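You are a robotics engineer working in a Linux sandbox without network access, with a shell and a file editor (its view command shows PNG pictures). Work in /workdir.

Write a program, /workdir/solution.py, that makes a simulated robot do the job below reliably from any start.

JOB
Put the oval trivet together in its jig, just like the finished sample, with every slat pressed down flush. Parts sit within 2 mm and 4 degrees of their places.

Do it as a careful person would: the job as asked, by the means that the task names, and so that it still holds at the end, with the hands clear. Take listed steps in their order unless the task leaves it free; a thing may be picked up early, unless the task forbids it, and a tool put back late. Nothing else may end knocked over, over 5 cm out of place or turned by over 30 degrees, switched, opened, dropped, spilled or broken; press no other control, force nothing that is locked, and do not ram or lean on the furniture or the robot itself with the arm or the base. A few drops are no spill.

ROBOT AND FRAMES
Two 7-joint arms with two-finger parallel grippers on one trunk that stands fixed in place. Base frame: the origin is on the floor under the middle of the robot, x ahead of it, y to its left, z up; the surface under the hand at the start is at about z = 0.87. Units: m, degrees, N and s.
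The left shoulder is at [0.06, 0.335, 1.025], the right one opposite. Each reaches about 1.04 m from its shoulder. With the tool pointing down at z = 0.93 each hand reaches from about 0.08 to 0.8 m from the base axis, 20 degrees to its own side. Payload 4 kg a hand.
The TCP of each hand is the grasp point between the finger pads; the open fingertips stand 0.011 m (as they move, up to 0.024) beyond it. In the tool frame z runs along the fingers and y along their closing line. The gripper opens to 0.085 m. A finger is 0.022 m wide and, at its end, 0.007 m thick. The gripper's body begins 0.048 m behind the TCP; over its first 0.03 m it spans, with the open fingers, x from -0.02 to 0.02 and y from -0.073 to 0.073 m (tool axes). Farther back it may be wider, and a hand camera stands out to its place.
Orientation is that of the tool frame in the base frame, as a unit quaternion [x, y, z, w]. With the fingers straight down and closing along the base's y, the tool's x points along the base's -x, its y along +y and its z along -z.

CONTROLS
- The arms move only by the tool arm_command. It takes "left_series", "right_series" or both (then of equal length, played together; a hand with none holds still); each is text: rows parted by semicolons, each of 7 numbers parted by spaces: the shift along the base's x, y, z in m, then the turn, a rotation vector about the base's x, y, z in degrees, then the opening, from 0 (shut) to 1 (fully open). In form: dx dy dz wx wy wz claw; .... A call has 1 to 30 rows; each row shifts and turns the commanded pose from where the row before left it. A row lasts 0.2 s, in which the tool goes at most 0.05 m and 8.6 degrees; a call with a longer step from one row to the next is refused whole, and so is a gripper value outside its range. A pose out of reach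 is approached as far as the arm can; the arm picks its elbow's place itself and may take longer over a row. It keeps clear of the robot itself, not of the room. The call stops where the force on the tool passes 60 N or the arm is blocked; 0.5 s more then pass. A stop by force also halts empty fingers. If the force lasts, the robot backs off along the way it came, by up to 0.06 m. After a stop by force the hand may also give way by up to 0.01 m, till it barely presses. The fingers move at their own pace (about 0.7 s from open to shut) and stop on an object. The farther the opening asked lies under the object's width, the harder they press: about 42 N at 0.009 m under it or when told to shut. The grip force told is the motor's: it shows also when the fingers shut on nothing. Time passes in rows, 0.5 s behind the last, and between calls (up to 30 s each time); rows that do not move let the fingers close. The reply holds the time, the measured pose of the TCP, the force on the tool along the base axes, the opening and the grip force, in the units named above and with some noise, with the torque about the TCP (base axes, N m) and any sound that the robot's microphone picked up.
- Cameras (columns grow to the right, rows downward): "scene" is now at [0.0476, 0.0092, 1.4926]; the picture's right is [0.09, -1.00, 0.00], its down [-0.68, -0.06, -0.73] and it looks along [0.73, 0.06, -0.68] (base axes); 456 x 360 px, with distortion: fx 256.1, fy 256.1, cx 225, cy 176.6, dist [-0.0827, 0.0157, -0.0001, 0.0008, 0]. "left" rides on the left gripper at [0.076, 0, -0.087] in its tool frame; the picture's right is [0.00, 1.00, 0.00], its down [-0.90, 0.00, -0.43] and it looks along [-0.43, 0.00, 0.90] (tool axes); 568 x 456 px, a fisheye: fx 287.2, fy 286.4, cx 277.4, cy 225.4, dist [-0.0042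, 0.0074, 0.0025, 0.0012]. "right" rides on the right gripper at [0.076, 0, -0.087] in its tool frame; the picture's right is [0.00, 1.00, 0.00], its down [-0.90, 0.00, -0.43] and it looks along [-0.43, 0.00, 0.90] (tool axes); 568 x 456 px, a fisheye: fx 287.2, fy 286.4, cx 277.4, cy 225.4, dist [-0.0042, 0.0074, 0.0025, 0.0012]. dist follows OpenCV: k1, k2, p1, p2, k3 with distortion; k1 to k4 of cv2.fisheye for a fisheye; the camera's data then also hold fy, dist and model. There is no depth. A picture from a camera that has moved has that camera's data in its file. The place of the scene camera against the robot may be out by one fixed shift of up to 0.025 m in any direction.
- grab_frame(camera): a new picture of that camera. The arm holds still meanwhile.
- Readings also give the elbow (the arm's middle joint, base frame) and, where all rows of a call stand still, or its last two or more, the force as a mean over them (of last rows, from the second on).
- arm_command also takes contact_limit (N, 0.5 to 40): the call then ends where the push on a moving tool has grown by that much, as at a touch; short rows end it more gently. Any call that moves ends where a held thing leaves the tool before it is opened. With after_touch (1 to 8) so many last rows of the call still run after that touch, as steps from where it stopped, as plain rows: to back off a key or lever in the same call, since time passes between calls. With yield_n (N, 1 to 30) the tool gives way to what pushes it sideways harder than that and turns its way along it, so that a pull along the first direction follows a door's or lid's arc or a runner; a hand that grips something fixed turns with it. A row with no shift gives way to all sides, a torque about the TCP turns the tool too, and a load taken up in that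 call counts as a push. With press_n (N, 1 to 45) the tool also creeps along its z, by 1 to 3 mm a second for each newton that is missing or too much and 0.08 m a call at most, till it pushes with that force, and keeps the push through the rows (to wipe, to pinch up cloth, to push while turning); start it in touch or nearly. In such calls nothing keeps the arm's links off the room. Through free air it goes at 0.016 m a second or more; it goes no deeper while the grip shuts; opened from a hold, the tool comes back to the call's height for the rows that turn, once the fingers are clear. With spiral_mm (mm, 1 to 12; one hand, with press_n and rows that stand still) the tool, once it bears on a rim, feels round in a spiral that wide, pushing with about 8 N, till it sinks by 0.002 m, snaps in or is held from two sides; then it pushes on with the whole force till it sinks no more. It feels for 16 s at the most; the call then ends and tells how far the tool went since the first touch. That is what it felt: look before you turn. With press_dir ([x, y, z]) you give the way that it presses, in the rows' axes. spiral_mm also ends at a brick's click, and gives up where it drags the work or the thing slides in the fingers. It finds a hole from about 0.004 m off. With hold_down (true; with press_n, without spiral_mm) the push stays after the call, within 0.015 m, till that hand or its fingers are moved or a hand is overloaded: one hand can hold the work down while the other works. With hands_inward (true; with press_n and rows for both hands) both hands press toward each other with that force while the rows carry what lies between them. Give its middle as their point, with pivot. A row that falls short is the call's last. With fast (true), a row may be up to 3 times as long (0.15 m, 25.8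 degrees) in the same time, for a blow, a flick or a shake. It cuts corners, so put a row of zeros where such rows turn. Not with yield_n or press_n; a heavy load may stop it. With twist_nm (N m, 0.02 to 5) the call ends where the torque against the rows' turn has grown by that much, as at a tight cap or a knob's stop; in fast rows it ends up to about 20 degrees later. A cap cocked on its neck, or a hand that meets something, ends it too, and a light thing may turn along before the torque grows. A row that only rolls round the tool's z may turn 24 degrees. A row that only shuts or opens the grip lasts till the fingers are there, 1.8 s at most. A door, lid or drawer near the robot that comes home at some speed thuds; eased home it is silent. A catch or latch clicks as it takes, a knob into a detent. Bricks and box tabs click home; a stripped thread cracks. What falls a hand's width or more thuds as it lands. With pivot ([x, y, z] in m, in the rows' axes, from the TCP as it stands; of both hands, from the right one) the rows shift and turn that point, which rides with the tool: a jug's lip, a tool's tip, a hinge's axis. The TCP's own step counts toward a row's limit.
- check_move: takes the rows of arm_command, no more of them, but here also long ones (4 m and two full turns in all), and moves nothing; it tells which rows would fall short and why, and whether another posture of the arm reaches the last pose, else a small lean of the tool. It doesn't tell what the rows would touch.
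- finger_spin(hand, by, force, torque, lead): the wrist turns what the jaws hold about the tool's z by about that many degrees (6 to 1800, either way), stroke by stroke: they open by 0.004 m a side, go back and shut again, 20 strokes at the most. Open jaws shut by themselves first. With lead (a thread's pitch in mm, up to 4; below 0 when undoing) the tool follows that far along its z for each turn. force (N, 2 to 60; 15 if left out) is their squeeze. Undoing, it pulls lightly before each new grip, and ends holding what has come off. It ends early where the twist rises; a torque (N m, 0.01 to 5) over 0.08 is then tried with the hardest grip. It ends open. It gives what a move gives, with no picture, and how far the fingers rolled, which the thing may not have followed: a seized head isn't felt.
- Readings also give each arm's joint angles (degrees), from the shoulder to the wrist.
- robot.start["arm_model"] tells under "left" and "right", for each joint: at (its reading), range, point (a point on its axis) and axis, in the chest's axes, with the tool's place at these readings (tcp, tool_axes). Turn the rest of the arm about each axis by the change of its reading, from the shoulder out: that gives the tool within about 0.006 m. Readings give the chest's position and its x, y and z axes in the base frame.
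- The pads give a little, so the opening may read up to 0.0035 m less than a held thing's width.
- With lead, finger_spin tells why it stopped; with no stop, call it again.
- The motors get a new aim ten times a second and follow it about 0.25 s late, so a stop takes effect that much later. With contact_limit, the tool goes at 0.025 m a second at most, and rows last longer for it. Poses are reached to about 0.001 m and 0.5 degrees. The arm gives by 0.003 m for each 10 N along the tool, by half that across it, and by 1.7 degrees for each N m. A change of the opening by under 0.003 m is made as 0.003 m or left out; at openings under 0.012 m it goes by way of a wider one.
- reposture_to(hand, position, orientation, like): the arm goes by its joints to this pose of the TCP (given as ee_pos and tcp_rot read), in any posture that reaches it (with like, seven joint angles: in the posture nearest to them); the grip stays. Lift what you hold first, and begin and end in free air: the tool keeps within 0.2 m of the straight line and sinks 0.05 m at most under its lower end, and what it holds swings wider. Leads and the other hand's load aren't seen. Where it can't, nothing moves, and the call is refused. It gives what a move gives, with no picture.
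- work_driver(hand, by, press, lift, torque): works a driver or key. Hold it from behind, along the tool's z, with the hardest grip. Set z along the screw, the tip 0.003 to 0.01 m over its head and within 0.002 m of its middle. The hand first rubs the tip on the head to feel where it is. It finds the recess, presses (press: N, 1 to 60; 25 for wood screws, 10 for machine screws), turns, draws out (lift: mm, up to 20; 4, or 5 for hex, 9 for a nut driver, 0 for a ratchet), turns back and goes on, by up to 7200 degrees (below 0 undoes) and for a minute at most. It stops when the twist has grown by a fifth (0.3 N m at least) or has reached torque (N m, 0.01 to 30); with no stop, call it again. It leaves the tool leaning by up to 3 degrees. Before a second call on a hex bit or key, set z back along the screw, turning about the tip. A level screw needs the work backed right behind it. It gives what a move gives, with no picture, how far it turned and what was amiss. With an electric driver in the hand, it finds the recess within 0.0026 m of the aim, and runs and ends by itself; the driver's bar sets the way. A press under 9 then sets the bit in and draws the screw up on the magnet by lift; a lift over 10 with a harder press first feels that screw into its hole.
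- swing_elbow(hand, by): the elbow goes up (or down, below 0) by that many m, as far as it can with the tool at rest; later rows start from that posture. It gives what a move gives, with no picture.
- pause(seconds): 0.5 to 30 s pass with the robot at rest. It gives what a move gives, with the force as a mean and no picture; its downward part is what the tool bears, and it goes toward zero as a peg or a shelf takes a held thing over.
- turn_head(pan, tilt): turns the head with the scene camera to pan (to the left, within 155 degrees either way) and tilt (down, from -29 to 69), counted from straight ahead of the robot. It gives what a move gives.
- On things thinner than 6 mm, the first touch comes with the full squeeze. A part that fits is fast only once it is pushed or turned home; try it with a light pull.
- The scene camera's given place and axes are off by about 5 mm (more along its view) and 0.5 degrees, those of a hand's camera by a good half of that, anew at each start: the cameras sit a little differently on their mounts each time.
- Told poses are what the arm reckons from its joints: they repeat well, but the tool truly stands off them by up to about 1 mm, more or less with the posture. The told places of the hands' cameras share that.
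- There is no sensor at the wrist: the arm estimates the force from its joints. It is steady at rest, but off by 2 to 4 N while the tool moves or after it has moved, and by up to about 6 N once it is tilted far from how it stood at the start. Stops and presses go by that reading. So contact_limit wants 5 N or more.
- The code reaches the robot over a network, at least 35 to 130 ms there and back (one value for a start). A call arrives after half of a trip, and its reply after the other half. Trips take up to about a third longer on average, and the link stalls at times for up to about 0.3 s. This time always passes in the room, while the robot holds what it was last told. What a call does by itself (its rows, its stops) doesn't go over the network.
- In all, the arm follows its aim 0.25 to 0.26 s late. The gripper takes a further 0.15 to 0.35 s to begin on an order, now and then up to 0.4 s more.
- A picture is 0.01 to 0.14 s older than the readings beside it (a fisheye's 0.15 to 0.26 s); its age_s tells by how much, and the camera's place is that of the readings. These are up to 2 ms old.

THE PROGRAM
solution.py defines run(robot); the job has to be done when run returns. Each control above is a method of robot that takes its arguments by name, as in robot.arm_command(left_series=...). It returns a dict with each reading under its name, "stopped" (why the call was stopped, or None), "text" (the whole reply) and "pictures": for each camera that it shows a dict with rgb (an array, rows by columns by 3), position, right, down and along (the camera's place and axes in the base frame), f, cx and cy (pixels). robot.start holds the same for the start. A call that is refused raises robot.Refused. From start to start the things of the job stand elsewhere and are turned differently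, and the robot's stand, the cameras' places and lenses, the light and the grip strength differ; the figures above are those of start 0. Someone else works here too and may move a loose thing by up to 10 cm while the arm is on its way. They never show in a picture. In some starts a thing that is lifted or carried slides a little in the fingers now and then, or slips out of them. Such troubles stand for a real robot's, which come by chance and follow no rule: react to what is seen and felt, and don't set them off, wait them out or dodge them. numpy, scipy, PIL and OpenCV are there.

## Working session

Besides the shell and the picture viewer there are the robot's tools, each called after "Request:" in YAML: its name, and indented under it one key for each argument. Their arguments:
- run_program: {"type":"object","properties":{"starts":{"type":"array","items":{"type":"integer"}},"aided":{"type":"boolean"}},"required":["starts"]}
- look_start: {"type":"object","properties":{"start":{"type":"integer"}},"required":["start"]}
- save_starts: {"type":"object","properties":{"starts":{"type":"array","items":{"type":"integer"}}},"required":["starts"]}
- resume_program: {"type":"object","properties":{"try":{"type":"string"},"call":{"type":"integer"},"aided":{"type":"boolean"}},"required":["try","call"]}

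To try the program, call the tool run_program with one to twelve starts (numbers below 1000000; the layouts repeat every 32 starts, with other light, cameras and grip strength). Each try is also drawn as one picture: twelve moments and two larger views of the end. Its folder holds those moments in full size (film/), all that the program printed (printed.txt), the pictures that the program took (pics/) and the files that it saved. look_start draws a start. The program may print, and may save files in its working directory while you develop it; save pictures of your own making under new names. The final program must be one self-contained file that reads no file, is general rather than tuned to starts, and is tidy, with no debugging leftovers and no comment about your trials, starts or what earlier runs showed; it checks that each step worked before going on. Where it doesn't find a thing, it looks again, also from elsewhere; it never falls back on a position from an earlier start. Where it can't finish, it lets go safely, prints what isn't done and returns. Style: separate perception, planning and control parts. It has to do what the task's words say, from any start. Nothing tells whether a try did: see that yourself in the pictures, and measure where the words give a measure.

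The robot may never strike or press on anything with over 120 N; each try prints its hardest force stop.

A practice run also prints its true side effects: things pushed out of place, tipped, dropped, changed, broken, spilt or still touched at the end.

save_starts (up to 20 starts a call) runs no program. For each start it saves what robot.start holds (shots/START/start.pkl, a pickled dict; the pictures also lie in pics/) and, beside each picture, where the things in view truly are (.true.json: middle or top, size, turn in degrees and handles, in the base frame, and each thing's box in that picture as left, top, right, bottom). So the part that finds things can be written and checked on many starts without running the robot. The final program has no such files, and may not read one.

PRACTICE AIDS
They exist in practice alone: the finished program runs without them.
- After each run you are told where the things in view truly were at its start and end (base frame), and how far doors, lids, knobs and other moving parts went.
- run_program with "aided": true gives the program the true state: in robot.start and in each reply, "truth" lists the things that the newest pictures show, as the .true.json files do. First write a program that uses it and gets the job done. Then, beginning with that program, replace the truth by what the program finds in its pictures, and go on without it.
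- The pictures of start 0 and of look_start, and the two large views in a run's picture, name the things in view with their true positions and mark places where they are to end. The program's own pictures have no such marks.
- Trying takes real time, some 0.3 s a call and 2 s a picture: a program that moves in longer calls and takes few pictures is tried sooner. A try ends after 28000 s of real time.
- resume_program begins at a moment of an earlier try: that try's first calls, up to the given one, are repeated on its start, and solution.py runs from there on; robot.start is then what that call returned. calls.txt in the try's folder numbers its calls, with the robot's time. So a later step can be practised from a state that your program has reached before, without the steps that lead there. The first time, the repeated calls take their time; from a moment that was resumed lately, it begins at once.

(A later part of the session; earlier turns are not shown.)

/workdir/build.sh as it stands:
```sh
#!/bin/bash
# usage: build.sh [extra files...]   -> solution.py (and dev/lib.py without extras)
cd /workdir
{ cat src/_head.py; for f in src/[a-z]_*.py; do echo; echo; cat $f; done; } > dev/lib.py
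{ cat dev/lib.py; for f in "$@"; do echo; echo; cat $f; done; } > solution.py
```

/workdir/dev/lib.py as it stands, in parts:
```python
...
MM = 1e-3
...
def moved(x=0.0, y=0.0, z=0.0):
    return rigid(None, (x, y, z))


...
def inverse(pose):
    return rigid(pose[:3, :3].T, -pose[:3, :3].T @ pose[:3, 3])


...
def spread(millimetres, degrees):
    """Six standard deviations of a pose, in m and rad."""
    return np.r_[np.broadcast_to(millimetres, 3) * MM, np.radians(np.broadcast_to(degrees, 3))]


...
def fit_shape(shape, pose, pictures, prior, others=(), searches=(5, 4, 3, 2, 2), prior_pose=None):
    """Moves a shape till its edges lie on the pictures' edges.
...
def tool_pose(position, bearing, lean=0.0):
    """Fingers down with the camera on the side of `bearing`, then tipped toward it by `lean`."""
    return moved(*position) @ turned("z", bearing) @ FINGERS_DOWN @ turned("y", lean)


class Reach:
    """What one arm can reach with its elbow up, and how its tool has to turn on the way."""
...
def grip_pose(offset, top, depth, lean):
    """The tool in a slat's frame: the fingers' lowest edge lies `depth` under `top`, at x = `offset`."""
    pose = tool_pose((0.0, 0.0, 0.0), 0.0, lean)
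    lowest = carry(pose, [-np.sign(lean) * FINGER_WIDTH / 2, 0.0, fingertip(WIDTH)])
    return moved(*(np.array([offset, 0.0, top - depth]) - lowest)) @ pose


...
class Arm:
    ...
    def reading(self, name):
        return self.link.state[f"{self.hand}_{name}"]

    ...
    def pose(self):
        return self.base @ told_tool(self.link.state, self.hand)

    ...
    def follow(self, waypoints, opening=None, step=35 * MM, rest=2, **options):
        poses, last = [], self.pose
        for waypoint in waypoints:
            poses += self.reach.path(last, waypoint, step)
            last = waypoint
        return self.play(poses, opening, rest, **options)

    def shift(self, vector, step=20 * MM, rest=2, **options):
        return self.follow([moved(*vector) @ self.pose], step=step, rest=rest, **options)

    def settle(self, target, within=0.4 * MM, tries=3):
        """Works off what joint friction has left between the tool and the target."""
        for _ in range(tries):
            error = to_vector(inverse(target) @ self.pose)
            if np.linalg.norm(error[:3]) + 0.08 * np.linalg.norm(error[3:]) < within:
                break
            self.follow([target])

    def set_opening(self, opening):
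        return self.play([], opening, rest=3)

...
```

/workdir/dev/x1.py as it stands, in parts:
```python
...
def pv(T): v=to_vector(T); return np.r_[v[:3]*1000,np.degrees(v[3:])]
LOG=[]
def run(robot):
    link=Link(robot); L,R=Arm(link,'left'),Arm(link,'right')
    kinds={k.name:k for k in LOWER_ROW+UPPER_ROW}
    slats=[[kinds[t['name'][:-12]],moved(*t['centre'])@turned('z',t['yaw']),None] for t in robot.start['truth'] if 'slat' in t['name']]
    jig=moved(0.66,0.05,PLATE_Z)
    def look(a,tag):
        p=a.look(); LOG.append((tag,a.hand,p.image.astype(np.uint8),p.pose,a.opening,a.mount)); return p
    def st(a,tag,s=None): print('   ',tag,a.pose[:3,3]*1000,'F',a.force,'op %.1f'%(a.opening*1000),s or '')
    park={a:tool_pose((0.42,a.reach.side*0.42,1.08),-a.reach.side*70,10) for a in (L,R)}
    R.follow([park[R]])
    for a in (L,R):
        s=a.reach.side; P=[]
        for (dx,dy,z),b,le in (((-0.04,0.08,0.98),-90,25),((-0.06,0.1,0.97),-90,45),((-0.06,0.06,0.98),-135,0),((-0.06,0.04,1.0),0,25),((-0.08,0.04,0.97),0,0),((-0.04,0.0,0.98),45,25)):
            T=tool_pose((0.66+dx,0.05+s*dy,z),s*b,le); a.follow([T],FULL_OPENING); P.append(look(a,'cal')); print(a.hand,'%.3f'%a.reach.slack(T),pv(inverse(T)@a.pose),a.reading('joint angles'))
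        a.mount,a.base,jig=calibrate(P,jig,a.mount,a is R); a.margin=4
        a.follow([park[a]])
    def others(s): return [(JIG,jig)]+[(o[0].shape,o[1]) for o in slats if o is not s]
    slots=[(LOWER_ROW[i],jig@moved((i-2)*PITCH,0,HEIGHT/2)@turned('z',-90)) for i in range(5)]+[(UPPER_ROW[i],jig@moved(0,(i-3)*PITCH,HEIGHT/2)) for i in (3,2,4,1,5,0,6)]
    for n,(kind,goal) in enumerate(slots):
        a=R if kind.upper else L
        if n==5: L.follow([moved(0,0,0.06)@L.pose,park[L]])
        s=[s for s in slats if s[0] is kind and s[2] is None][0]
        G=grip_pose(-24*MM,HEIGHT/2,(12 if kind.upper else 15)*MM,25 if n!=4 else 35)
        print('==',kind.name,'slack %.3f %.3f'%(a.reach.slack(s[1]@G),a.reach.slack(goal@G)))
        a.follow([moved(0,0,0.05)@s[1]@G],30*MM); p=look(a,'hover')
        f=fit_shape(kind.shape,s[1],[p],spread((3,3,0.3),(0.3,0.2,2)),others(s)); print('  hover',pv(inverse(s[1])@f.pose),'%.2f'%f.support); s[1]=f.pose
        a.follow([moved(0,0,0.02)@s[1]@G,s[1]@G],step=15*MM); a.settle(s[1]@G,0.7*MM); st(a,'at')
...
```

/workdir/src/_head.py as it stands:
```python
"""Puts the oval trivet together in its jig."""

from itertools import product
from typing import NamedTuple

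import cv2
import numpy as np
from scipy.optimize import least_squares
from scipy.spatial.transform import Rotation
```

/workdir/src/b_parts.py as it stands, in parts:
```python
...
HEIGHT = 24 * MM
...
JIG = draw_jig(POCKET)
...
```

```bash
cd /workdir; sed 's/  */ /g' runs/005_start0/printed.txt | cut -c1-210 | head -78
```

```text
left 0.081 [-0.76 -0.5 -0.02 -0.18 -0.17 0.04] [1.9, 39.6, -9.9, 67.6, -19.4, 70.4, 86.9]
left 0.081 [ 0.57 0. 0.57 -0.06 0.08 0.15] [-14.8, 41.7, -18.9, 79.9, -36.4, 65.5, 107.7]
left 0.064 [ 0. 0.99 -0.8 0.51 -0.04 -0.03] [17.3, 40.6, -9.8, 60.0, 6.3, 79.4, 109.1]
left 0.130 [-0.43 0.6 0.68 -0.36 -0.04 0.04] [48.6, 27.3, 28.4, 87.9, -3.6, 44.7, -23.4]
left 0.070 [ 0.2 -0.2 0.1 0.34 0.11 -0.23] [35.2, 39.9, 21.4, 64.3, -13.5, 78.1, -15.9]
left 0.071 [ 0.25 -0.28 -0.21 -0.1 -0.03 0.04] [56.9, 47.5, 43.1, 60.3, -7.0, 72.6, -70.2]
calib 6 [-0.41 1.49 -2.35 -0.1 -0.25 -0.17] [-0.08 0.51 0.91 0.03 0.01 0. ] [659.89 50.41 889.12 -0.03 -0.01 -0.01] 2.5038602516186113
right 0.085 [-0.03 0.4 0.54 0.18 -0.01 -0.04] [20.5, 42.0, 8.0, 62.4, -31.3, 72.0, 84.2]
right 0.095 [ 0.21 -0. -0.49 -0.07 -0.21 -0.03] [5.5, 40.0, -1.5, 80.0, -49.8, 64.2, 107.9]
right 0.042 [-0.28 0.57 0.4 -0.27 0.24 0.28] [33.6, 48.0, 8.9, 45.3, -6.8, 86.8, 107.5]
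right 0.115 [ 0.8 -0.7 -0.29 0.3 0.07 -0.29] [64.6, 38.5, 46.8, 75.3, -18.6, 54.0, -21.9]
right 0.052 [-0.2 0.3 0.2 0. -0.34 -0.11] [46.3, 49.6, 36.5, 49.2, -27.1, 88.0, -19.4]
right 0.017 [-1.13 0.64 -0.42 0.03 0.23 0.2 ] [58.8, 60.6, 55.6, 35.0, -22.1, 90.1, -74.0]
calib 5 [ 2.18 -1.46 1.46 0.3 -0.28 0.1 ] [-0.78 0.74 0.22 0.04 0.04 0.07] [660.09 49.49 890.22 -0.04 -0.04 -0.08] 1.2487029705242347
== short maple slack 0.074 0.104
 hover [-0.31 -0.12 0.2 0.01 0.07 0.3 ] 0.92
 at [536.2 414.29 913.9 ] F [-1.1 0.1 1.5] op 29.5 
 shut [536.1 414.29 913.9 ] F [-1.2 0.1 1.7] op 12.0 
 lifted [-0.05 -0.03 1.3 0.34 0.31 0.09] 0.87 127 None
 over: held [ 0.05 -0.11 -0.06 0.1 -0.04 0.11] 0.82 jig [-0.06 0.16 0.02 0.08 0. 0.04] 0.98 214 err [-0.42 0.16 -0.28 0.08 -0.28 0.34]
 left [-0.33 0.91 0.63 -0.05 0.28 0.17]
 over: held [ 0.04 -0.09 -0.04 0.11 -0.04 0.1 ] 0.82 jig [ 0.01 -0.09 -0.05 0.13 0. 0.04] 0.98 211 err [-0.24 -1.01 -0.52 0.06 -0.25 -0.16]
 before [591.3 74.77 937.4 ] F [ 1.4 0. -0.7] op 12.0 
 in, short by 6.0 [592.1 74.78 929.9 ] F [-0.8 1.2 8.6] op 12.0 
 after [ 0.19 -0.21 6.19 0.36 -0.91 -0.03] 0.85
 touch, above 5.9 [592.31 28.47 945.87] F [-1.2 -1.7 -0.1] op 0.0 stopped in row 11 (left hand): the force on the tool changed by as much as was asked; the commanded pose now lies on the row's line, as far alon
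 above 4.6 [ 1.7 -0.6 4.1] []
 above 4.6 [ 1.2 -0.2 6.7] []
 above 3.1 [0.4 1.1 8.5] []
 above 1.9 [ 0.1 2.3 12. ] []
 above 1.0 [-0.3 1.4 14.5] []
 above 0.9 [-1.2 2.5 18.3] []
== long maple slack 0.058 0.096
 hover [-0.45 -0.39 0.5 0.05 0.09 0.31] 0.91
 at [639.7 405.09 915.18] F [-1.2 -1.4 0.3] op 30.0 
 shut [639.7 405.09 915.18] F [-1.5 -1.4 0.4] op 12.0 
 lifted [-0.88 -0.04 0.06 0.19 0.19 -0.06] 0.81 161 None
 over: held [ 0.03 -0.15 0.04 -0.12 -0.05 0.16] 0.86 jig [-0.05 -0.05 0.35 0.09 0.01 0.01] 0.96 198 err [-0.24 -0.39 -0.06 -0.38 -0.17 0.17]
 left [-0.15 -0. 0.3 0.2 0.17 -0.21]
 over: held [ 0.02 -0.14 0.04 -0.11 -0.05 0.17] 0.85 jig [ 0.03 -0.06 -0.07 0.06 -0.01 -0.01] 0.96 197 err [ 0.03 0.05 0.13 0.11 -0.07 0.18]
 before [626.1 73.67 939.29] F [ 0.1 -0.6 0.1] op 12.0 
 in, short by 6.9 [626.4 73.48 932.09] F [-0.6 0.7 12.3] op 12.0 
 after [-0.65 0.06 2.81 -0.15 2.29 0.13] 0.80
== purpleheart slack 0.069 0.084
 hover [0.08 0.06 0.55 0.21 0.21 0.36] 0.81
 at [588.4 409.29 915.09] F [-0.3 0. 0.1] op 30.0 
 shut [588.5 409.39 915.19] F [-1.1 0.3 0.5] op 12.0 
 lifted [-0.59 -0.14 0.29 0.2 -0.3 -0.07] 0.89 159 None
 over: held [ 0.02 -0.07 -0. 0.49 -0.04 0.12] 0.88 jig [0.22 0.12 0.07 0.08 0. 0.05] 0.95 183 err [ 0.07 -0.84 -0.23 0.62 -0.04 0.04]
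 left [ 0.3 -0.09 0.18 0.12 0.02 0.04]
 over: held [ 0.03 -0.07 0.01 0.3 0.01 0.1 ] 0.90 jig [-0.05 -0.01 -0.21 0.08 0.02 0.03] 0.95 184 err [ 0.24 0.4 0.25 -0.09 0.03 0.01]
 before [660.7 73.57 939.29] F [ 0. -0.5 0. ] op 12.0 
 in, short by 6.9 [660.6 73.68 931.89] F [-2.7 1.7 9.2] op 12.0 
 after [-0.64 0.07 2.24 0.02 1.84 0.12] 0.75
== long maple slack -0.018 0.052
 hover [-0.5 -0.29 0.18 0.44 0.21 0.36] 0.86
 at [742.1 396.69 914.57] F [ 0.5 -0.7 -1.8] op 30.0 
 shut [742. 396.59 914.37] F [ 0.6 -0.7 -1.7] op 12.0 
 lifted [-0.5 -0.09 1.12 0.34 -0.35 0.1 ] 0.83 160 None
 over: held [-1.19 -0.16 0.46 -0.39 -0.09 0.51] 0.10 jig [ 0.64 0.2 0.07 -0.01 0.01 0.04] 0.09 158 err [ 5.18 -4.28 -2.34 -0.78 -0.83 -0.21]
 left [-0.92 -0.29 -0.22 -0.14 -0.01 -0.08]
 over: held [ 0.09 -0.64 -0.52 -0.15 0.15 -0.04] 0.10 jig [ 0.34 -1.07 0.38 -0.01 -0.01 -0.01] 0.12 173 err [-1. 0.03 -1.51 -0.04 0.33 -0.49]
 before [695.3 73.87 937.89] F [ 4. 5.5 -0.2] op 17.5 
 in, short by 1.3 [695. 75.28 926.69] F [ 2.7 10.4 5.4] op 17.3 
 after [ 0.99 0.11 1.68 0.61 -0.26 1.01] 0.20
== short maple slack 0.016 0.034
 hover [ 0.44 -3.47 0.32 0.02 -0.13 0.41] 0.91
 at [688.6 405.49 913.08] F [ 1.8 -0.1 1.9] op 30.5 
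 shut [688.6 405.49 913.08] F [1.6 0.2 1.8] op 12.0 
 lifted [-0.22 -0.25 1.61 0.31 -0.02 -0. ] 0.88 120 None
 over: held [ 0.02 -0.06 -0.07 -0.44 -0.01 0.01] 0.81 jig [-1.47 -0.44 -0.08 0. 0.01 -0.05] 0.17 143 err [-1.2 1.89 -0.44 -0.33 0.16 0.28]
 left [ 0.4 0.42 -0.63 0.08 0.12 0.32]
 over: held [ 0.01 -0.03 -0.03 -0.31 0.02 0.05] 0.83 jig [ 2.03 -0.58 0.31 -0.01 0. 0.05] 0.10 157 err [-0.09 -3.85 0.36 0.38 0.08 -0.18]
 before [726.3 78.47 938.09] F [ 0.7 -1.3 0.4] op 12.0 
 in, short by 3.6 [726.5 78.38 927.29] F [0.8 0.2 8.4] op 12.0 
 after [ 0.02 0.25 3.13 -0.35 0.8 -0.74] 0.23
== padauk slack 0.169 0.109
 hover [-2.37 -0.28 0. -0. 0.01 0.82] 0.14
```

View /workdir/runs/005_start0/film.png

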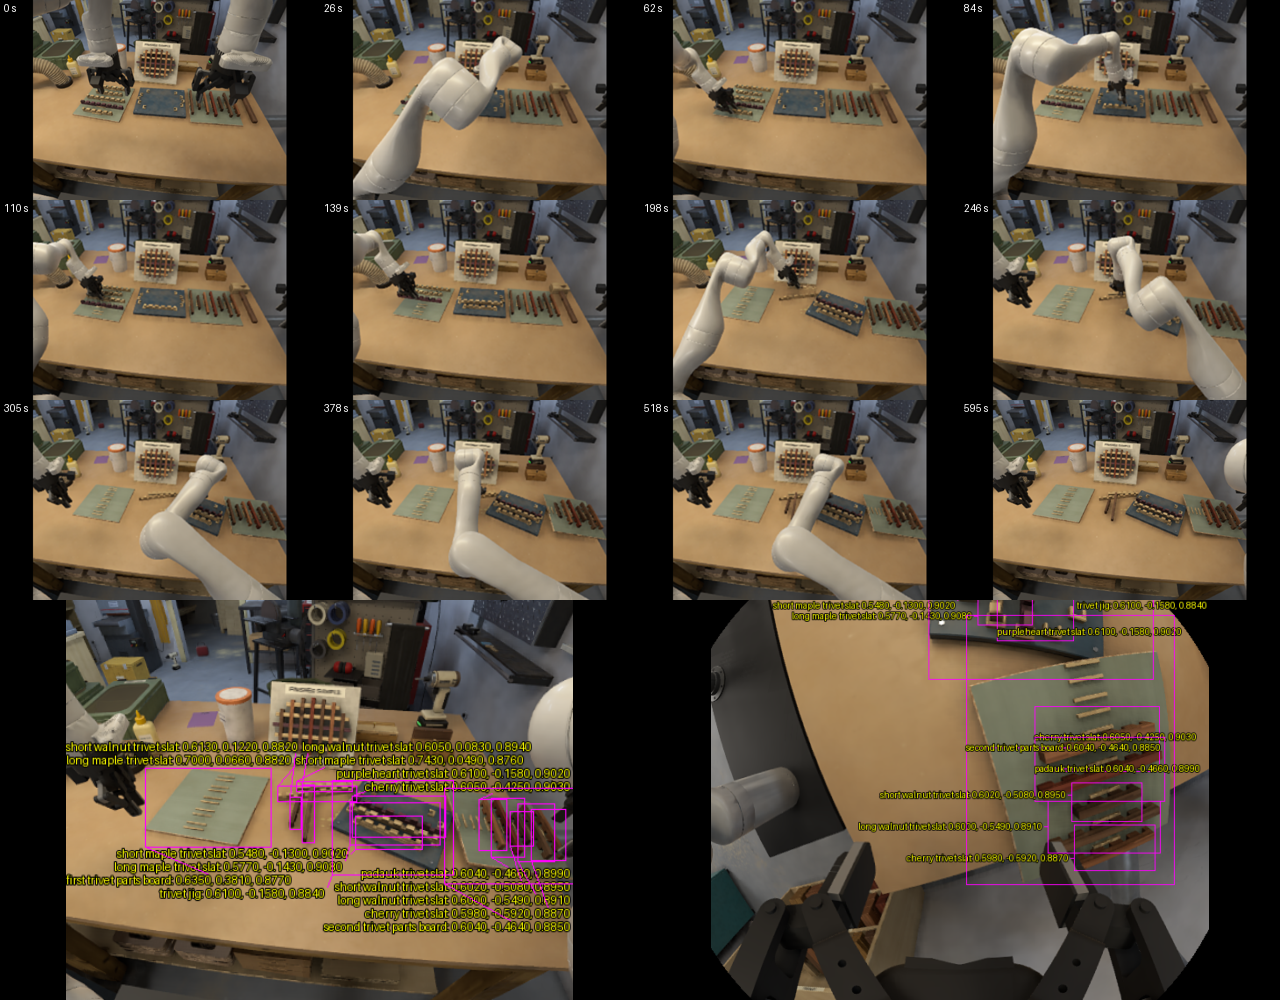

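```bash
cd /workdir; awk '$2>135 && $2<172' runs/005_start0/calls.txt | tr '\n' ';'; python3 -c "
import pickle,numpy as np,cv2
L=pickle.load(open('runs/005_start0/log.pkl','rb'))
np.set_printoptions(precision=3,suppress=True)
ims=[]
for i in range(27,31): print(L[i][0],L[i][3][:3,3],L[i][3][:3,2]); ims.append(L[i][2][...,::-1])
cv2.imwrite('v/a.png',np.hstack(ims[:3]))
"
```

```text
85 135.6 s arm_command;86 137.1 s arm_command;87 138.8 s arm_command;88 138.9 s grab_frame;89 142.0 s arm_command;90 143.4 s arm_command;91 143.4 s grab_frame;92 144.6 s arm_command;93 145.7 s arm_command;94 146.9 s arm_command;95 148.0 s arm_command;96 148.1 s grab_frame;97 150.7 s arm_command;98 152.6 s arm_command;99 154.4 s arm_command;100 154.4 s grab_frame;101 157.6 s arm_command;102 157.7 s grab_frame;103 159.9 s arm_command;104 162.0 s arm_command;105 162.8 s arm_command;106 164.2 s arm_command;107 166.1 s arm_command;108 166.9 s arm_command;109 166.9 s grab_frame;110 170.2 s arm_command;111 171.7 s arm_command;112 171.7 s grab_frame;hover [0.73  0.325 1.076] [-0.005  0.019 -1.   ]
lifted [0.736 0.365 1.027] [ 0.015  0.022 -1.   ]
over [0.691 0.038 1.048] [-0.015  0.006 -1.   ]
over [0.694 0.042 1.05 ] [-0.006  0.022 -1.   ]
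```

View /workdir/v/a.png

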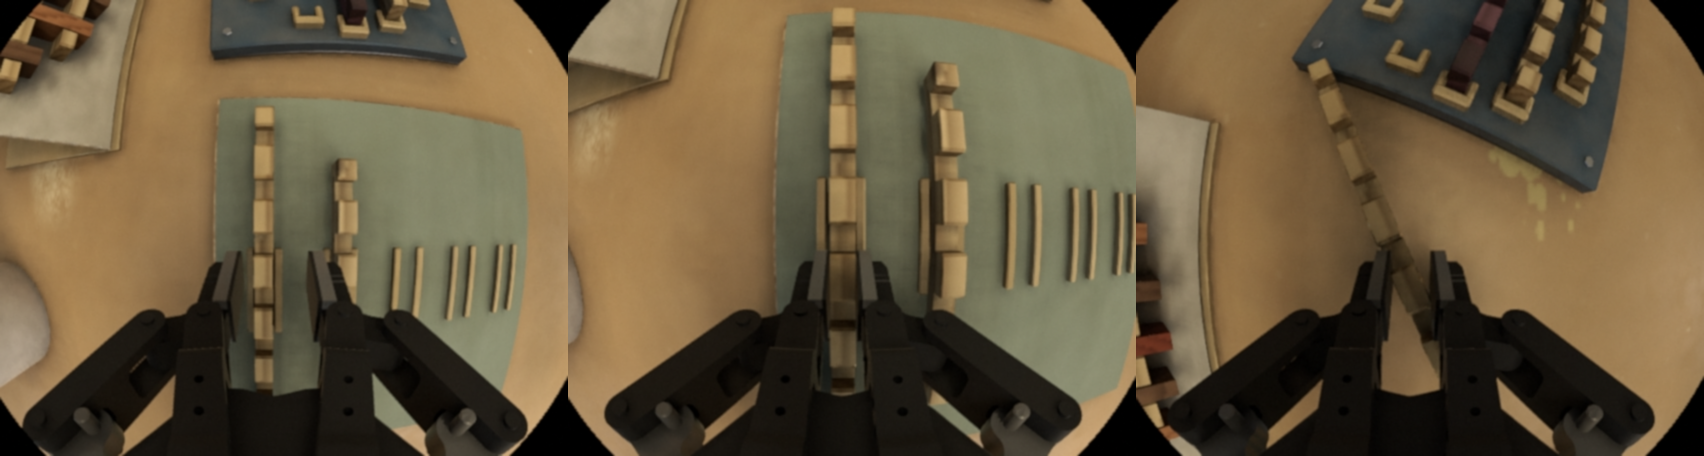

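```bash
cd /workdir
python3 - <<'EOF'
s=open('/workdir/dev/x1.py').read()
head=s[:s.index('    for n,(kind,goal) in enumerate(slots):')]
head=head.replace("for a in (L,R):\n        s=a.reach.side","for a in (R,L):\n        s=a.reach.side").replace('a is R); a.margin','a is L); a.margin').replace("R.follow([park[R]])","L.follow([park[L]])")
open('/workdir/dev/xhead.py','w').write(head+'''    def pick(a,s,G):
        kind=s[0]
        a.follow([moved(0,0,0.04)@s[1]@G],30*MM); p=look(a,'hover')
        f=fit_shape(kind.shape,s[1],[p],spread((3,3,0.3),(0.3,0.2,2)),others(s)); s[1]=f.pose
        a.follow([moved(0,0,0.02)@s[1]@G,s[1]@G],step=15*MM); a.settle(s[1]@G,0.7*MM)
        T0=a.pose; a.set_opening(0); held=inverse(T0)@s[1]; z=a.pose[2,3]
        a.shift((0,0,0.05)); assert a.pose[2,3]>z+0.045; p=look(a,'lifted')
        f=fit_shape(kind.shape,a.pose@held,[p],spread((1,2,1),(1,1,1))); held=inverse(a.pose)@f.pose; print('  lifted',pv(G@held),'%.2f'%f.support,f.samples)
        return held
    def over(a,s,held,T):
        p=look(a,'over'); kind=s[0]
        f=fit_shape(kind.shape,p.pose@inverse(a.mount)@held,[p],spread((1,1,0.5),(1,0.3,1))); h2=a.mount@inverse(p.pose)@f.pose
        j=fit_shape(JIG,jig,[p],spread(0.7,0.1),others(s)[1:]+[(kind.shape,f.pose)])
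        now=jig@inverse(j.pose)@f.pose
        print('  over: held',pv(inverse(held)@h2),'%.2f'%f.support,'jig',pv(inverse(jig)@j.pose),'%.2f'%j.support,'err',pv(inverse(T)@now))
        return now
''')
EOF
cat > dev/x2.py <<'EOF'
    kind,goal=slots[2]; s=[s for s in slats if s[0] is kind][0]; a=L
    G=grip_pose(-24*MM,HEIGHT/2,15*MM,25); held=pick(a,s,G)
    up=14*MM; T=moved(0,0,up)@goal
    a.follow([moved(0,0,0.015)@T@inverse(held)]); a.follow([T@inverse(held)],step=10*MM)
    R.follow([tool_pose((0.50,-0.17,1.0),45,55)]); 
    for dx,dy in ((0,0),(1,0),(2,0),(-1,0),(0,1),(0,-1),(0.5,0)):
        T=moved(0,0,up)@goal@moved(dx*MM,dy*MM,0); print('== offset',dx,dy)
        now=over(a,s,held,T); U=T@inverse(now)@a.pose; a.follow([U]); a.settle(U,0.3*MM,4); now=over(a,s,held,T)
        P0=a.pose; rel=inverse(P0)@now
        for k in range(9):
            a.shift((0,0,-0.002),step=2*MM); print('    ',pv(inverse(goal)@a.pose@rel),a.force,a.reading('ft_torque'))
            if a.force[2]>14: break
        look(R,'side'); over(a,s,held,goal)
        a.shift((0,0,0.025),step=5*MM); a.follow([P0]); a.follow([P0])
        pickle.dump(LOG,open('log.pkl','wb'))
EOF
cat dev/xhead.py dev/x2.py > dev/x.py; ./build.sh dev/x.py
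```

```text
(no output)
```

Request:
run_program:
  starts: [0]
  aided: true

```text
start 0: the program ran to its end; ended at 232 s after 186 calls; force stops 0; side effects: trivet low2 is still touched; picture: runs/006_start0/film.png
truly, at the start (base frame, m): short maple trivet slat middle [0.534, 0.39, 0.891], turned -95.0 degrees; purpleheart trivet slat middle [0.586, 0.386, 0.891], turned -95.0 degrees; long maple trivet slat middle [0.638, 0.381, 0.891], turned -95.0 degrees; short maple trivet slat middle [0.69, 0.377, 0.891], turned -95.0 degrees; long maple trivet slat middle [0.742, 0.373, 0.891], turned -95.0 degrees; long walnut trivet slat middle [0.665, -0.129, 0.891], turned 0.0 degrees; short walnut trivet slat middle [0.665, -0.171, 0.891], turned 0.0 degrees; cherry trivet slat middle [0.665, -0.213, 0.891], turned 0.0 degrees; padauk trivet slat middle [0.665, -0.255, 0.891], turned 0.0 degrees; short walnut trivet slat middle [0.665, -0.297, 0.891], turned 0.0 degrees; long walnut trivet slat middle [0.665, -0.339, 0.891], turned 0.0 degrees; cherry trivet slat middle [0.665, -0.381, 0.891], turned 0.0 degrees; trivet jig middle [0.66, 0.05, 0.884], turned -90.0 degrees; first trivet parts board middle [0.638, 0.381, 0.877], turned -95.0 degrees
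truly, at the end (base frame, m): short maple trivet slat middle [0.534, 0.39, 0.891], turned -95.0 degrees; purpleheart trivet slat middle [0.66, 0.049, 0.916], turned -90.0 degrees; long maple trivet slat middle [0.638, 0.381, 0.891], turned -95.0 degrees; short maple trivet slat middle [0.69, 0.377, 0.891], turned -95.0 degrees; long maple trivet slat middle [0.742, 0.373, 0.891], turned -95.0 degrees; long walnut trivet slat middle [0.665, -0.129, 0.891], turned 0.0 degrees; short walnut trivet slat middle [0.665, -0.171, 0.891], turned 0.0 degrees; cherry trivet slat middle [0.665, -0.213, 0.891], turned 0.0 degrees; padauk trivet slat middle [0.665, -0.255, 0.891], turned 0.0 degrees; short walnut trivet slat middle [0.665, -0.297, 0.891], turned 0.0 degrees; long walnut trivet slat middle [0.665, -0.339, 0.891], turned 0.0 degrees; cherry trivet slat middle [0.665, -0.381, 0.891], turned 0.0 degrees; trivet jig middle [0.66, 0.05, 0.884], turned -90.0 degrees; second trivet parts board middle [0.665, -0.255, 0.877], turned -90.0 degrees; finished sample middle [0.917, 0.105, 0.99], turned -93.0 degrees; first trivet parts board middle [0.638, 0.381, 0.877], turned -95.0 degrees
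  0.2  6.6] [0.04, 0.29, 0.18]
  over: held [ 0.07  0.1  -0.22  0.87 -0.25  0.52] 0.80 jig [ 0.15  0.1  -0.15  0.07 -0.03 -0.01] 0.98 err [-0.02  0.24  0.63  0.08  0.03 -0.03]
== offset 0 -1
  over: held [ 0.07  0.04 -0.21  0.76 -0.31  0.42] 0.78 jig [-0.01 -0.28 -0.12  0.03 -0.01  0.02] 0.97 err [-0.01  2.55  0.59  0.1   0.06  0.23]
  over: held [ 0.08  0.08 -0.22  0.77 -0.25  0.4 ] 0.80 jig [ 0.02 -0.28 -0.24  0.07 -0.01 -0.  ] 0.99 err [-0.06 -0.05 -0.05  0.09  0.19 -0.26]
     [-0.36 -1.15 11.95  0.09  0.19 -0.26] [-0.8 -0.4  1.2] [0.2, 0.06, 0.27]
     [-0.36 -0.95 10.55  0.09  0.19 -0.26] [ 0.5  0.6 -0.3] [-0.01, 0.22, 0.21]
     [ 0.04 -0.34  8.26  0.11 -0.07 -0.01] [-0.3  0.6  2.6] [0.01, 0.03, 0.35]
     [-0.36 -0.17  6.05  0.17  0.19  0.09] [ 0.9  0.2 -0.5] [-0.06, 0.08, 0.41]
     [-0.3  -0.53  3.92  0.21  0.03 -0.07] [4.4 0.3 2.2] [0.16, 0.26, 0.32]
     [-0.06 -0.33  2.35  0.21  0.19 -0.07] [-1.  -0.4  1.7] [0.19, -0.11, 0.47]
     [-0.37 -0.33  0.75  0.21  0.19 -0.07] [ 1.9 -0.2  2.4] [0.1, -0.05, 0.35]
     [-0.37 -0.23  0.65  0.21  0.19 -0.07] [-0.4  0.2  5. ] [0.12, 0.0, 0.41]
     [-0.37 -0.23  0.65  0.21  0.19 -0.07] [-1.2  0.5  7.4] [0.13, 0.02, 0.39]
  over: held [ 0.08  0.08 -0.07  0.71 -0.34  0.43] 0.86 jig [ 0.09 -0.13 -0.16  0.08 -0.02  0.01] 0.97 err [-0.19 -0.35  0.74  0.08  0.06 -0.1 ]
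== offset 0.5 0
  over: held [ 0.1   0.14 -0.13  0.9  -0.33  0.54] 0.81 jig [ 0.14 -0.44  0.03  0.09 -0.04 -0.03] 0.97 err [-0.2  -0.71 -0.32  0.19  0.09 -0.11]
  over: held [ 0.07  0.08 -0.13  0.81 -0.31  0.4 ] 0.83 jig [ 0.16 -0.05  0.19  0.05 -0.05 -0.01] 0.99 err [ 0.69 -0.04  0.44 -0.16 -0.16  0.07]
     [ 1.32 -0.08 12.27 -0.24 -0.24  0.05] [ 0.8 -0.6 -0.1] [0.11, 0.06, 0.25]
     [ 1.32  0.17  9.87 -0.28 -0.24  0.21] [ 0.2 -0.7  0.5] [0.09, 0.0, 0.28]
     [ 1.25  0.35  8.4  -0.16 -0.32  0.07] [ 0.7 -2.8  0.6] [0.39, 0.07, 0.24]
     [ 1.27  0.15  6.93 -0.16 -0.63  0.07] [ 1.  -1.7  1.9] [0.17, 0.13, 0.14]
     [ 1.08  0.18  5.44 -0.18 -0.65  0.15] [ 0.6 -0.8  1.8] [-0.08, 0.12, 0.16]
     [ 0.37  0.15  3.53 -0.16 -0.63  0.07] [-1.   0.   4.3] [0.28, -0.1, 0.28]
     [ 0.37  0.15  3.53 -0.16 -0.63  0.07] [-2.2  0.3  6.5] [0.33, -0.06, 0.29]
     [ 0.31  0.13  3.37 -0.   -0.47  0.1 ] [-3.   0.7  9.3] [0.37, -0.05, 0.28]
     [ 0.31  0.13  3.37 -0.   -0.47  0.1 ] [-3.7  1.  11.6] [0.41, -0.01, 0.31]
  over: held [ 0.17  0.03  0.28  0.79 -0.98  0.37] 0.79 jig [ 0.03 -0.08 -0.17  0.08 -0.03 -0.02] 0.98 err [ 0.36  0.2   4.13  0.03 -1.12  0.03]
```

```bash
cd /workdir; sed 's/  */ /g' runs/006_start0/printed.txt | cut -c1-150 | tail -n +15 | head -62
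```

```text
 lifted [-0.31 -0.17 0.71 -0.57 -0.1 -0.25] 0.88 161
== offset 0 0
 over: held [ 0.01 -0.05 -0.15 0.08 -0.11 0.01] 0.78 jig [-0.07 -0.3 0.11 0.11 -0.02 -0.02] 0.98 err [ 0.32 -0.4 -0.23 0.02 -0.18 -0.06]
 over: held [ 0.02 -0.08 -0.16 -0.06 -0.09 0. ] 0.79 jig [ 0.04 -0.23 0.12 0.08 -0.02 0. ] 0.99 err [-0.01 0.37 -0.06 -0.11 -0.09 -0.08]
 [ 0.09 0.47 12.24 -0.11 -0.09 -0.08] [ 0.6 -1. 0.4] [0.12, -0.01, 0.19]
 [ 0.09 0.6 9.94 -0.05 -0.1 0.43] [-0.3 0.3 0.8] [0.04, -0.12, 0.18]
 [-0.01 0.7 8.64 -0.05 -0.1 0.43] [-0.4 -0.4 0.9] [0.09, -0.12, 0.18]
 [ 0.2 0.52 8.14 0. -0.11 0.19] [0.6 0.6 4.4] [-0.02, 0.12, 0.02]
 [ 0.46 0.59 7.5 0.02 -0.25 0.11] [0.5 1.3 5.8] [-0.1, 0.23, -0.05]
 [ 0.46 0.49 7. 0.02 -0.25 0.11] [-0.7 0.8 6.3] [-0.04, 0.15, -0.01]
 [ 0.43 0.17 6.27 0.04 -0.43 0.03] [-2.5 1.4 10.2] [0.04, 0.05, 0.04]
 [ 0.56 0.36 5.41 0.08 -0.51 0.2 ] [-1.8 1.9 11.2] [-0.09, 0.18, 0.0]
 [ 0.42 0.35 5.27 0.2 -0.43 0.06] [-2.6 2.3 13.7] [-0.04, 0.17, -0.01]
 over: held [ 0.12 -0.16 0.05 0.33 -0.43 -0.06] 0.81 jig [ 0.1 -0.21 0.05 0.07 -0.04 -0.01] 0.98 err [ 0.58 0.21 5.59 0.49 -0.84 0.11]
== offset 1 0
 over: held [-0.01 0.06 0.31 0.89 -0.6 0.46] 0.71 jig [ 0.09 -0.27 0.01 0.06 0.02 0.08] 0.98 err [-1.18 0.39 1.09 1.01 -0.78 0.29]
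 over: held [-0. 0.02 0.21 0.63 -0.46 0.41] 0.77 jig [-0.03 -0.33 -0.19 0.09 -0.04 -0.01] 0.98 err [-0.04 -0.13 -0.2 -0.26 -0.2 -0.02]
 [ 1.04 0.05 13.17 -0.1 0.12 0.02] [0.1 4.6 1. ] [0.34, 0.12, 0.21]
 [ 1.21 0.79 11.74 -0.34 0.45 0.38] [-1.2 5.3 1. ] [0.32, -0.09, 0.23]
 [ 1.31 0.92 10.54 -0.5 0.45 0.35] [-2.1 4.8 2. ] [0.44, -0.19, 0.31]
 [ 1.94 0.56 8.17 -0.42 0.37 0.36] [-0.2 1.5 2.3] [0.75, 0.02, 0.18]
 [ 1.97 0.9 6.7 -0.34 0.29 0.38] [-1.2 1.8 2.9] [0.7, -0.06, 0.23]
 [ 1.97 0.84 6.7 -0.31 0.29 0.22] [-2.1 2.2 5.1] [0.7, -0.03, 0.24]
 [ 2.03 0.84 6.77 -0.31 0.13 0.22] [-2.9 2.6 7.7] [0.7, -0.02, 0.24]
 [ 2.4 1.15 6.34 -0.17 -0.04 0.34] [-3.3 3. 9.7] [0.57, 0.01, 0.3]
 [ 3.56 1.06 5.2 -0.07 -0.45 0.27] [-2.4 4.8 11.8] [0.21, 0.18, 0.17]
 over: held [ 0.22 0.11 0.54 0.98 -1.26 0.5 ] 0.78 jig [-0.01 -0.41 0.14 0.09 -0.05 -0.02] 0.98 err [ 3.71 1.1 5.21 0.14 -1.25 0.39]
== offset 2 0
 over: held [ 0.71 0.01 1.11 0.62 -1.27 0.35] 0.75 jig [ 0.28 -0.33 0.06 0.09 -0.02 -0.02] 0.98 err [ 1.73 -0.25 1.8 -0.21 -0.89 -0.12]
 over: held [ 0.15 0.03 0.64 0.54 -1.54 0.33] 0.68 jig [ 0.23 -0.16 0.04 0.06 -0.01 -0. ] 0.99 err [-0.38 0.33 -1.7 -0.02 -0.29 0.13]
 [ 1.79 0.15 11.97 -0.04 0.05 0.21] [-0.8 -4. 0.2] [-0.19, 0.21, 0.21]
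 [ 1.76 0.04 11.64 0.08 0.13 0.07] [-0.9 -5. 2.1] [-0.03, 0.21, 0.21]
 [ 1.63 0.57 10.61 0.2 0.45 0.26] [-1.8 -4.3 4.6] [0.06, 0.14, 0.26]
 [1.73 0.47 8.81 0.2 0.45 0.26] [-1.9 -6.5 6.1] [0.46, 0.12, 0.29]
 [1.89 0.48 6.27 0.3 0.54 0.2 ] [-0.2 -6. 5.4] [0.37, 0.29, 0.18]
 [1.82 0.24 4.7 0.22 0.46 0.18] [-1. -6.2 3.8] [0.33, 0.2, 0.2]
 [1.72 0.34 4.6 0.22 0.46 0.18] [-2.1 -5.7 6.1] [0.32, 0.21, 0.2]
 [1.58 0.29 4.57 0.25 0.3 0.02] [-2.8 -5.5 9.2] [0.38, 0.28, 0.19]
 [1.56 0.33 4.54 0.47 0.37 0.15] [-1.8 -5.4 11.4] [0.38, 0.3, 0.23]
 over: held [ 0.28 0.06 -0.21 0.98 -0.15 0.56] 0.76 jig [-0.03 -0.22 0.22 0.09 -0. 0.02] 0.97 err [1.67 0.6 3.57 0.91 1.59 0.32]
== offset -1 0
 over: held [ 0.69 0.06 0.81 0.72 -1.06 0.44] 0.70 jig [ 0.09 -0.35 0.24 0. -0. 0.02] 0.98 err [ 3.69 0.35 -1.85 0.39 0.04 0.14]
 over: held [ 0.66 0.07 0.82 0.78 -1.06 0.42] 0.69 jig [ 0.15 -0.11 -0.04 0.12 -0.05 -0.03] 0.98 err [ 0.08 0.01 0.78 0.1 -0.18 -0.04]
 [-0.66 -0.17 13.34 0.19 -0.08 -0.1 ] [-0.6 -2.7 0.1] [0.12, -0.01, 0.38]
 [-0.62 -0.27 11.98 0.19 0.07 -0.1 ] [-0.6 -2.5 2.7] [0.26, 0.0, 0.41]
 [-0.25 0.02 10.14 0.24 0.15 0.07] [ 0.6 -2.1 3.7] [0.3, 0.25, 0.37]
 [0.05 0.02 7.84 0.24 0.15 0.07] [ 0.2 -3.9 4.4] [0.54, 0.22, 0.39]
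 [ 0.18 -0.17 6.18 0.19 0.07 -0.1 ] [ 1.5 -4.2 2.4] [0.37, 0.34, 0.24]
 [0.28 0.08 3.38 0.16 0.07 0.05] [ 1.3 -4.9 2.2] [0.45, 0.33, 0.27]
 [ 0.18 -0.07 2.28 0.19 0.07 -0.1 ] [-0.5 -3.6 2.7] [0.33, 0.01, 0.37]
 [ 0.17 -0.07 1.28 0.19 0.07 -0.1 ] [-0.8 -4.5 4.1] [0.42, 0.05, 0.41]
 [ 0.24 0.03 1.35 0.33 -0.1 0.01] [-1.4 -4. 6.6] [0.42, 0.07, 0.43]
 over: held [ 0.17 0.07 0.15 0.79 -0.65 0.42] 0.84 jig [-0.06 -0.04 -0.09 0.09 -0.04 -0.01] 0.98 err [-0.15 0.17 0.73 0.24 0.34 -0.04]
== offset 0 1
 over: held [ 0.19 0.07 0.11 0.83 -0.78 0.45] 0.84 jig [ 0.12 -0.26 0.29 0.11 -0.04 -0.02] 0.98 err [-1.25 -1.28 0.14 0.1 0.13 -0.02]
 over: held [ 0.12 0.07 0.24 0.92 -0.77 0.43] 0.85 jig [-0.06 0.06 0.12 0.05 -0.04 -0.01] 0.99 err [ 0.1 0.11 0.92 0.24 -0.24 -0.06]
 [ 0.23 1.17 12.25 0.16 -0.32 -0.08] [ 0.1 1.1 -2.1] [-0.06, 0.03, 0.21]
 [ 0.33 1.37 10.55 0.16 -0.32 -0.08] [ 0.9 0.9 -0.7] [0.05, 0.17, 0.17]
 [ 0.16 1.29 8.87 0. 0.34 -0.11] [-0.6 0.4 0.7] [0.1, 0.27, 0.28]
 [ 0.09 1.08 8.71 0.12 0.26 -0.25] [-1.1 0.6 3.5] [0.17, 0.24, 0.24]
 [ 0.09 0.78 8.41 0.12 0.26 -0.25] [-3.4 0.3 6.9] [0.3, 0.29, 0.22]
 [ 0.39 0.33 2.71 -0.06 -0.23 -0.21] [-3.9 0.7 4.1] [0.04, 0.08, 0.24]
```

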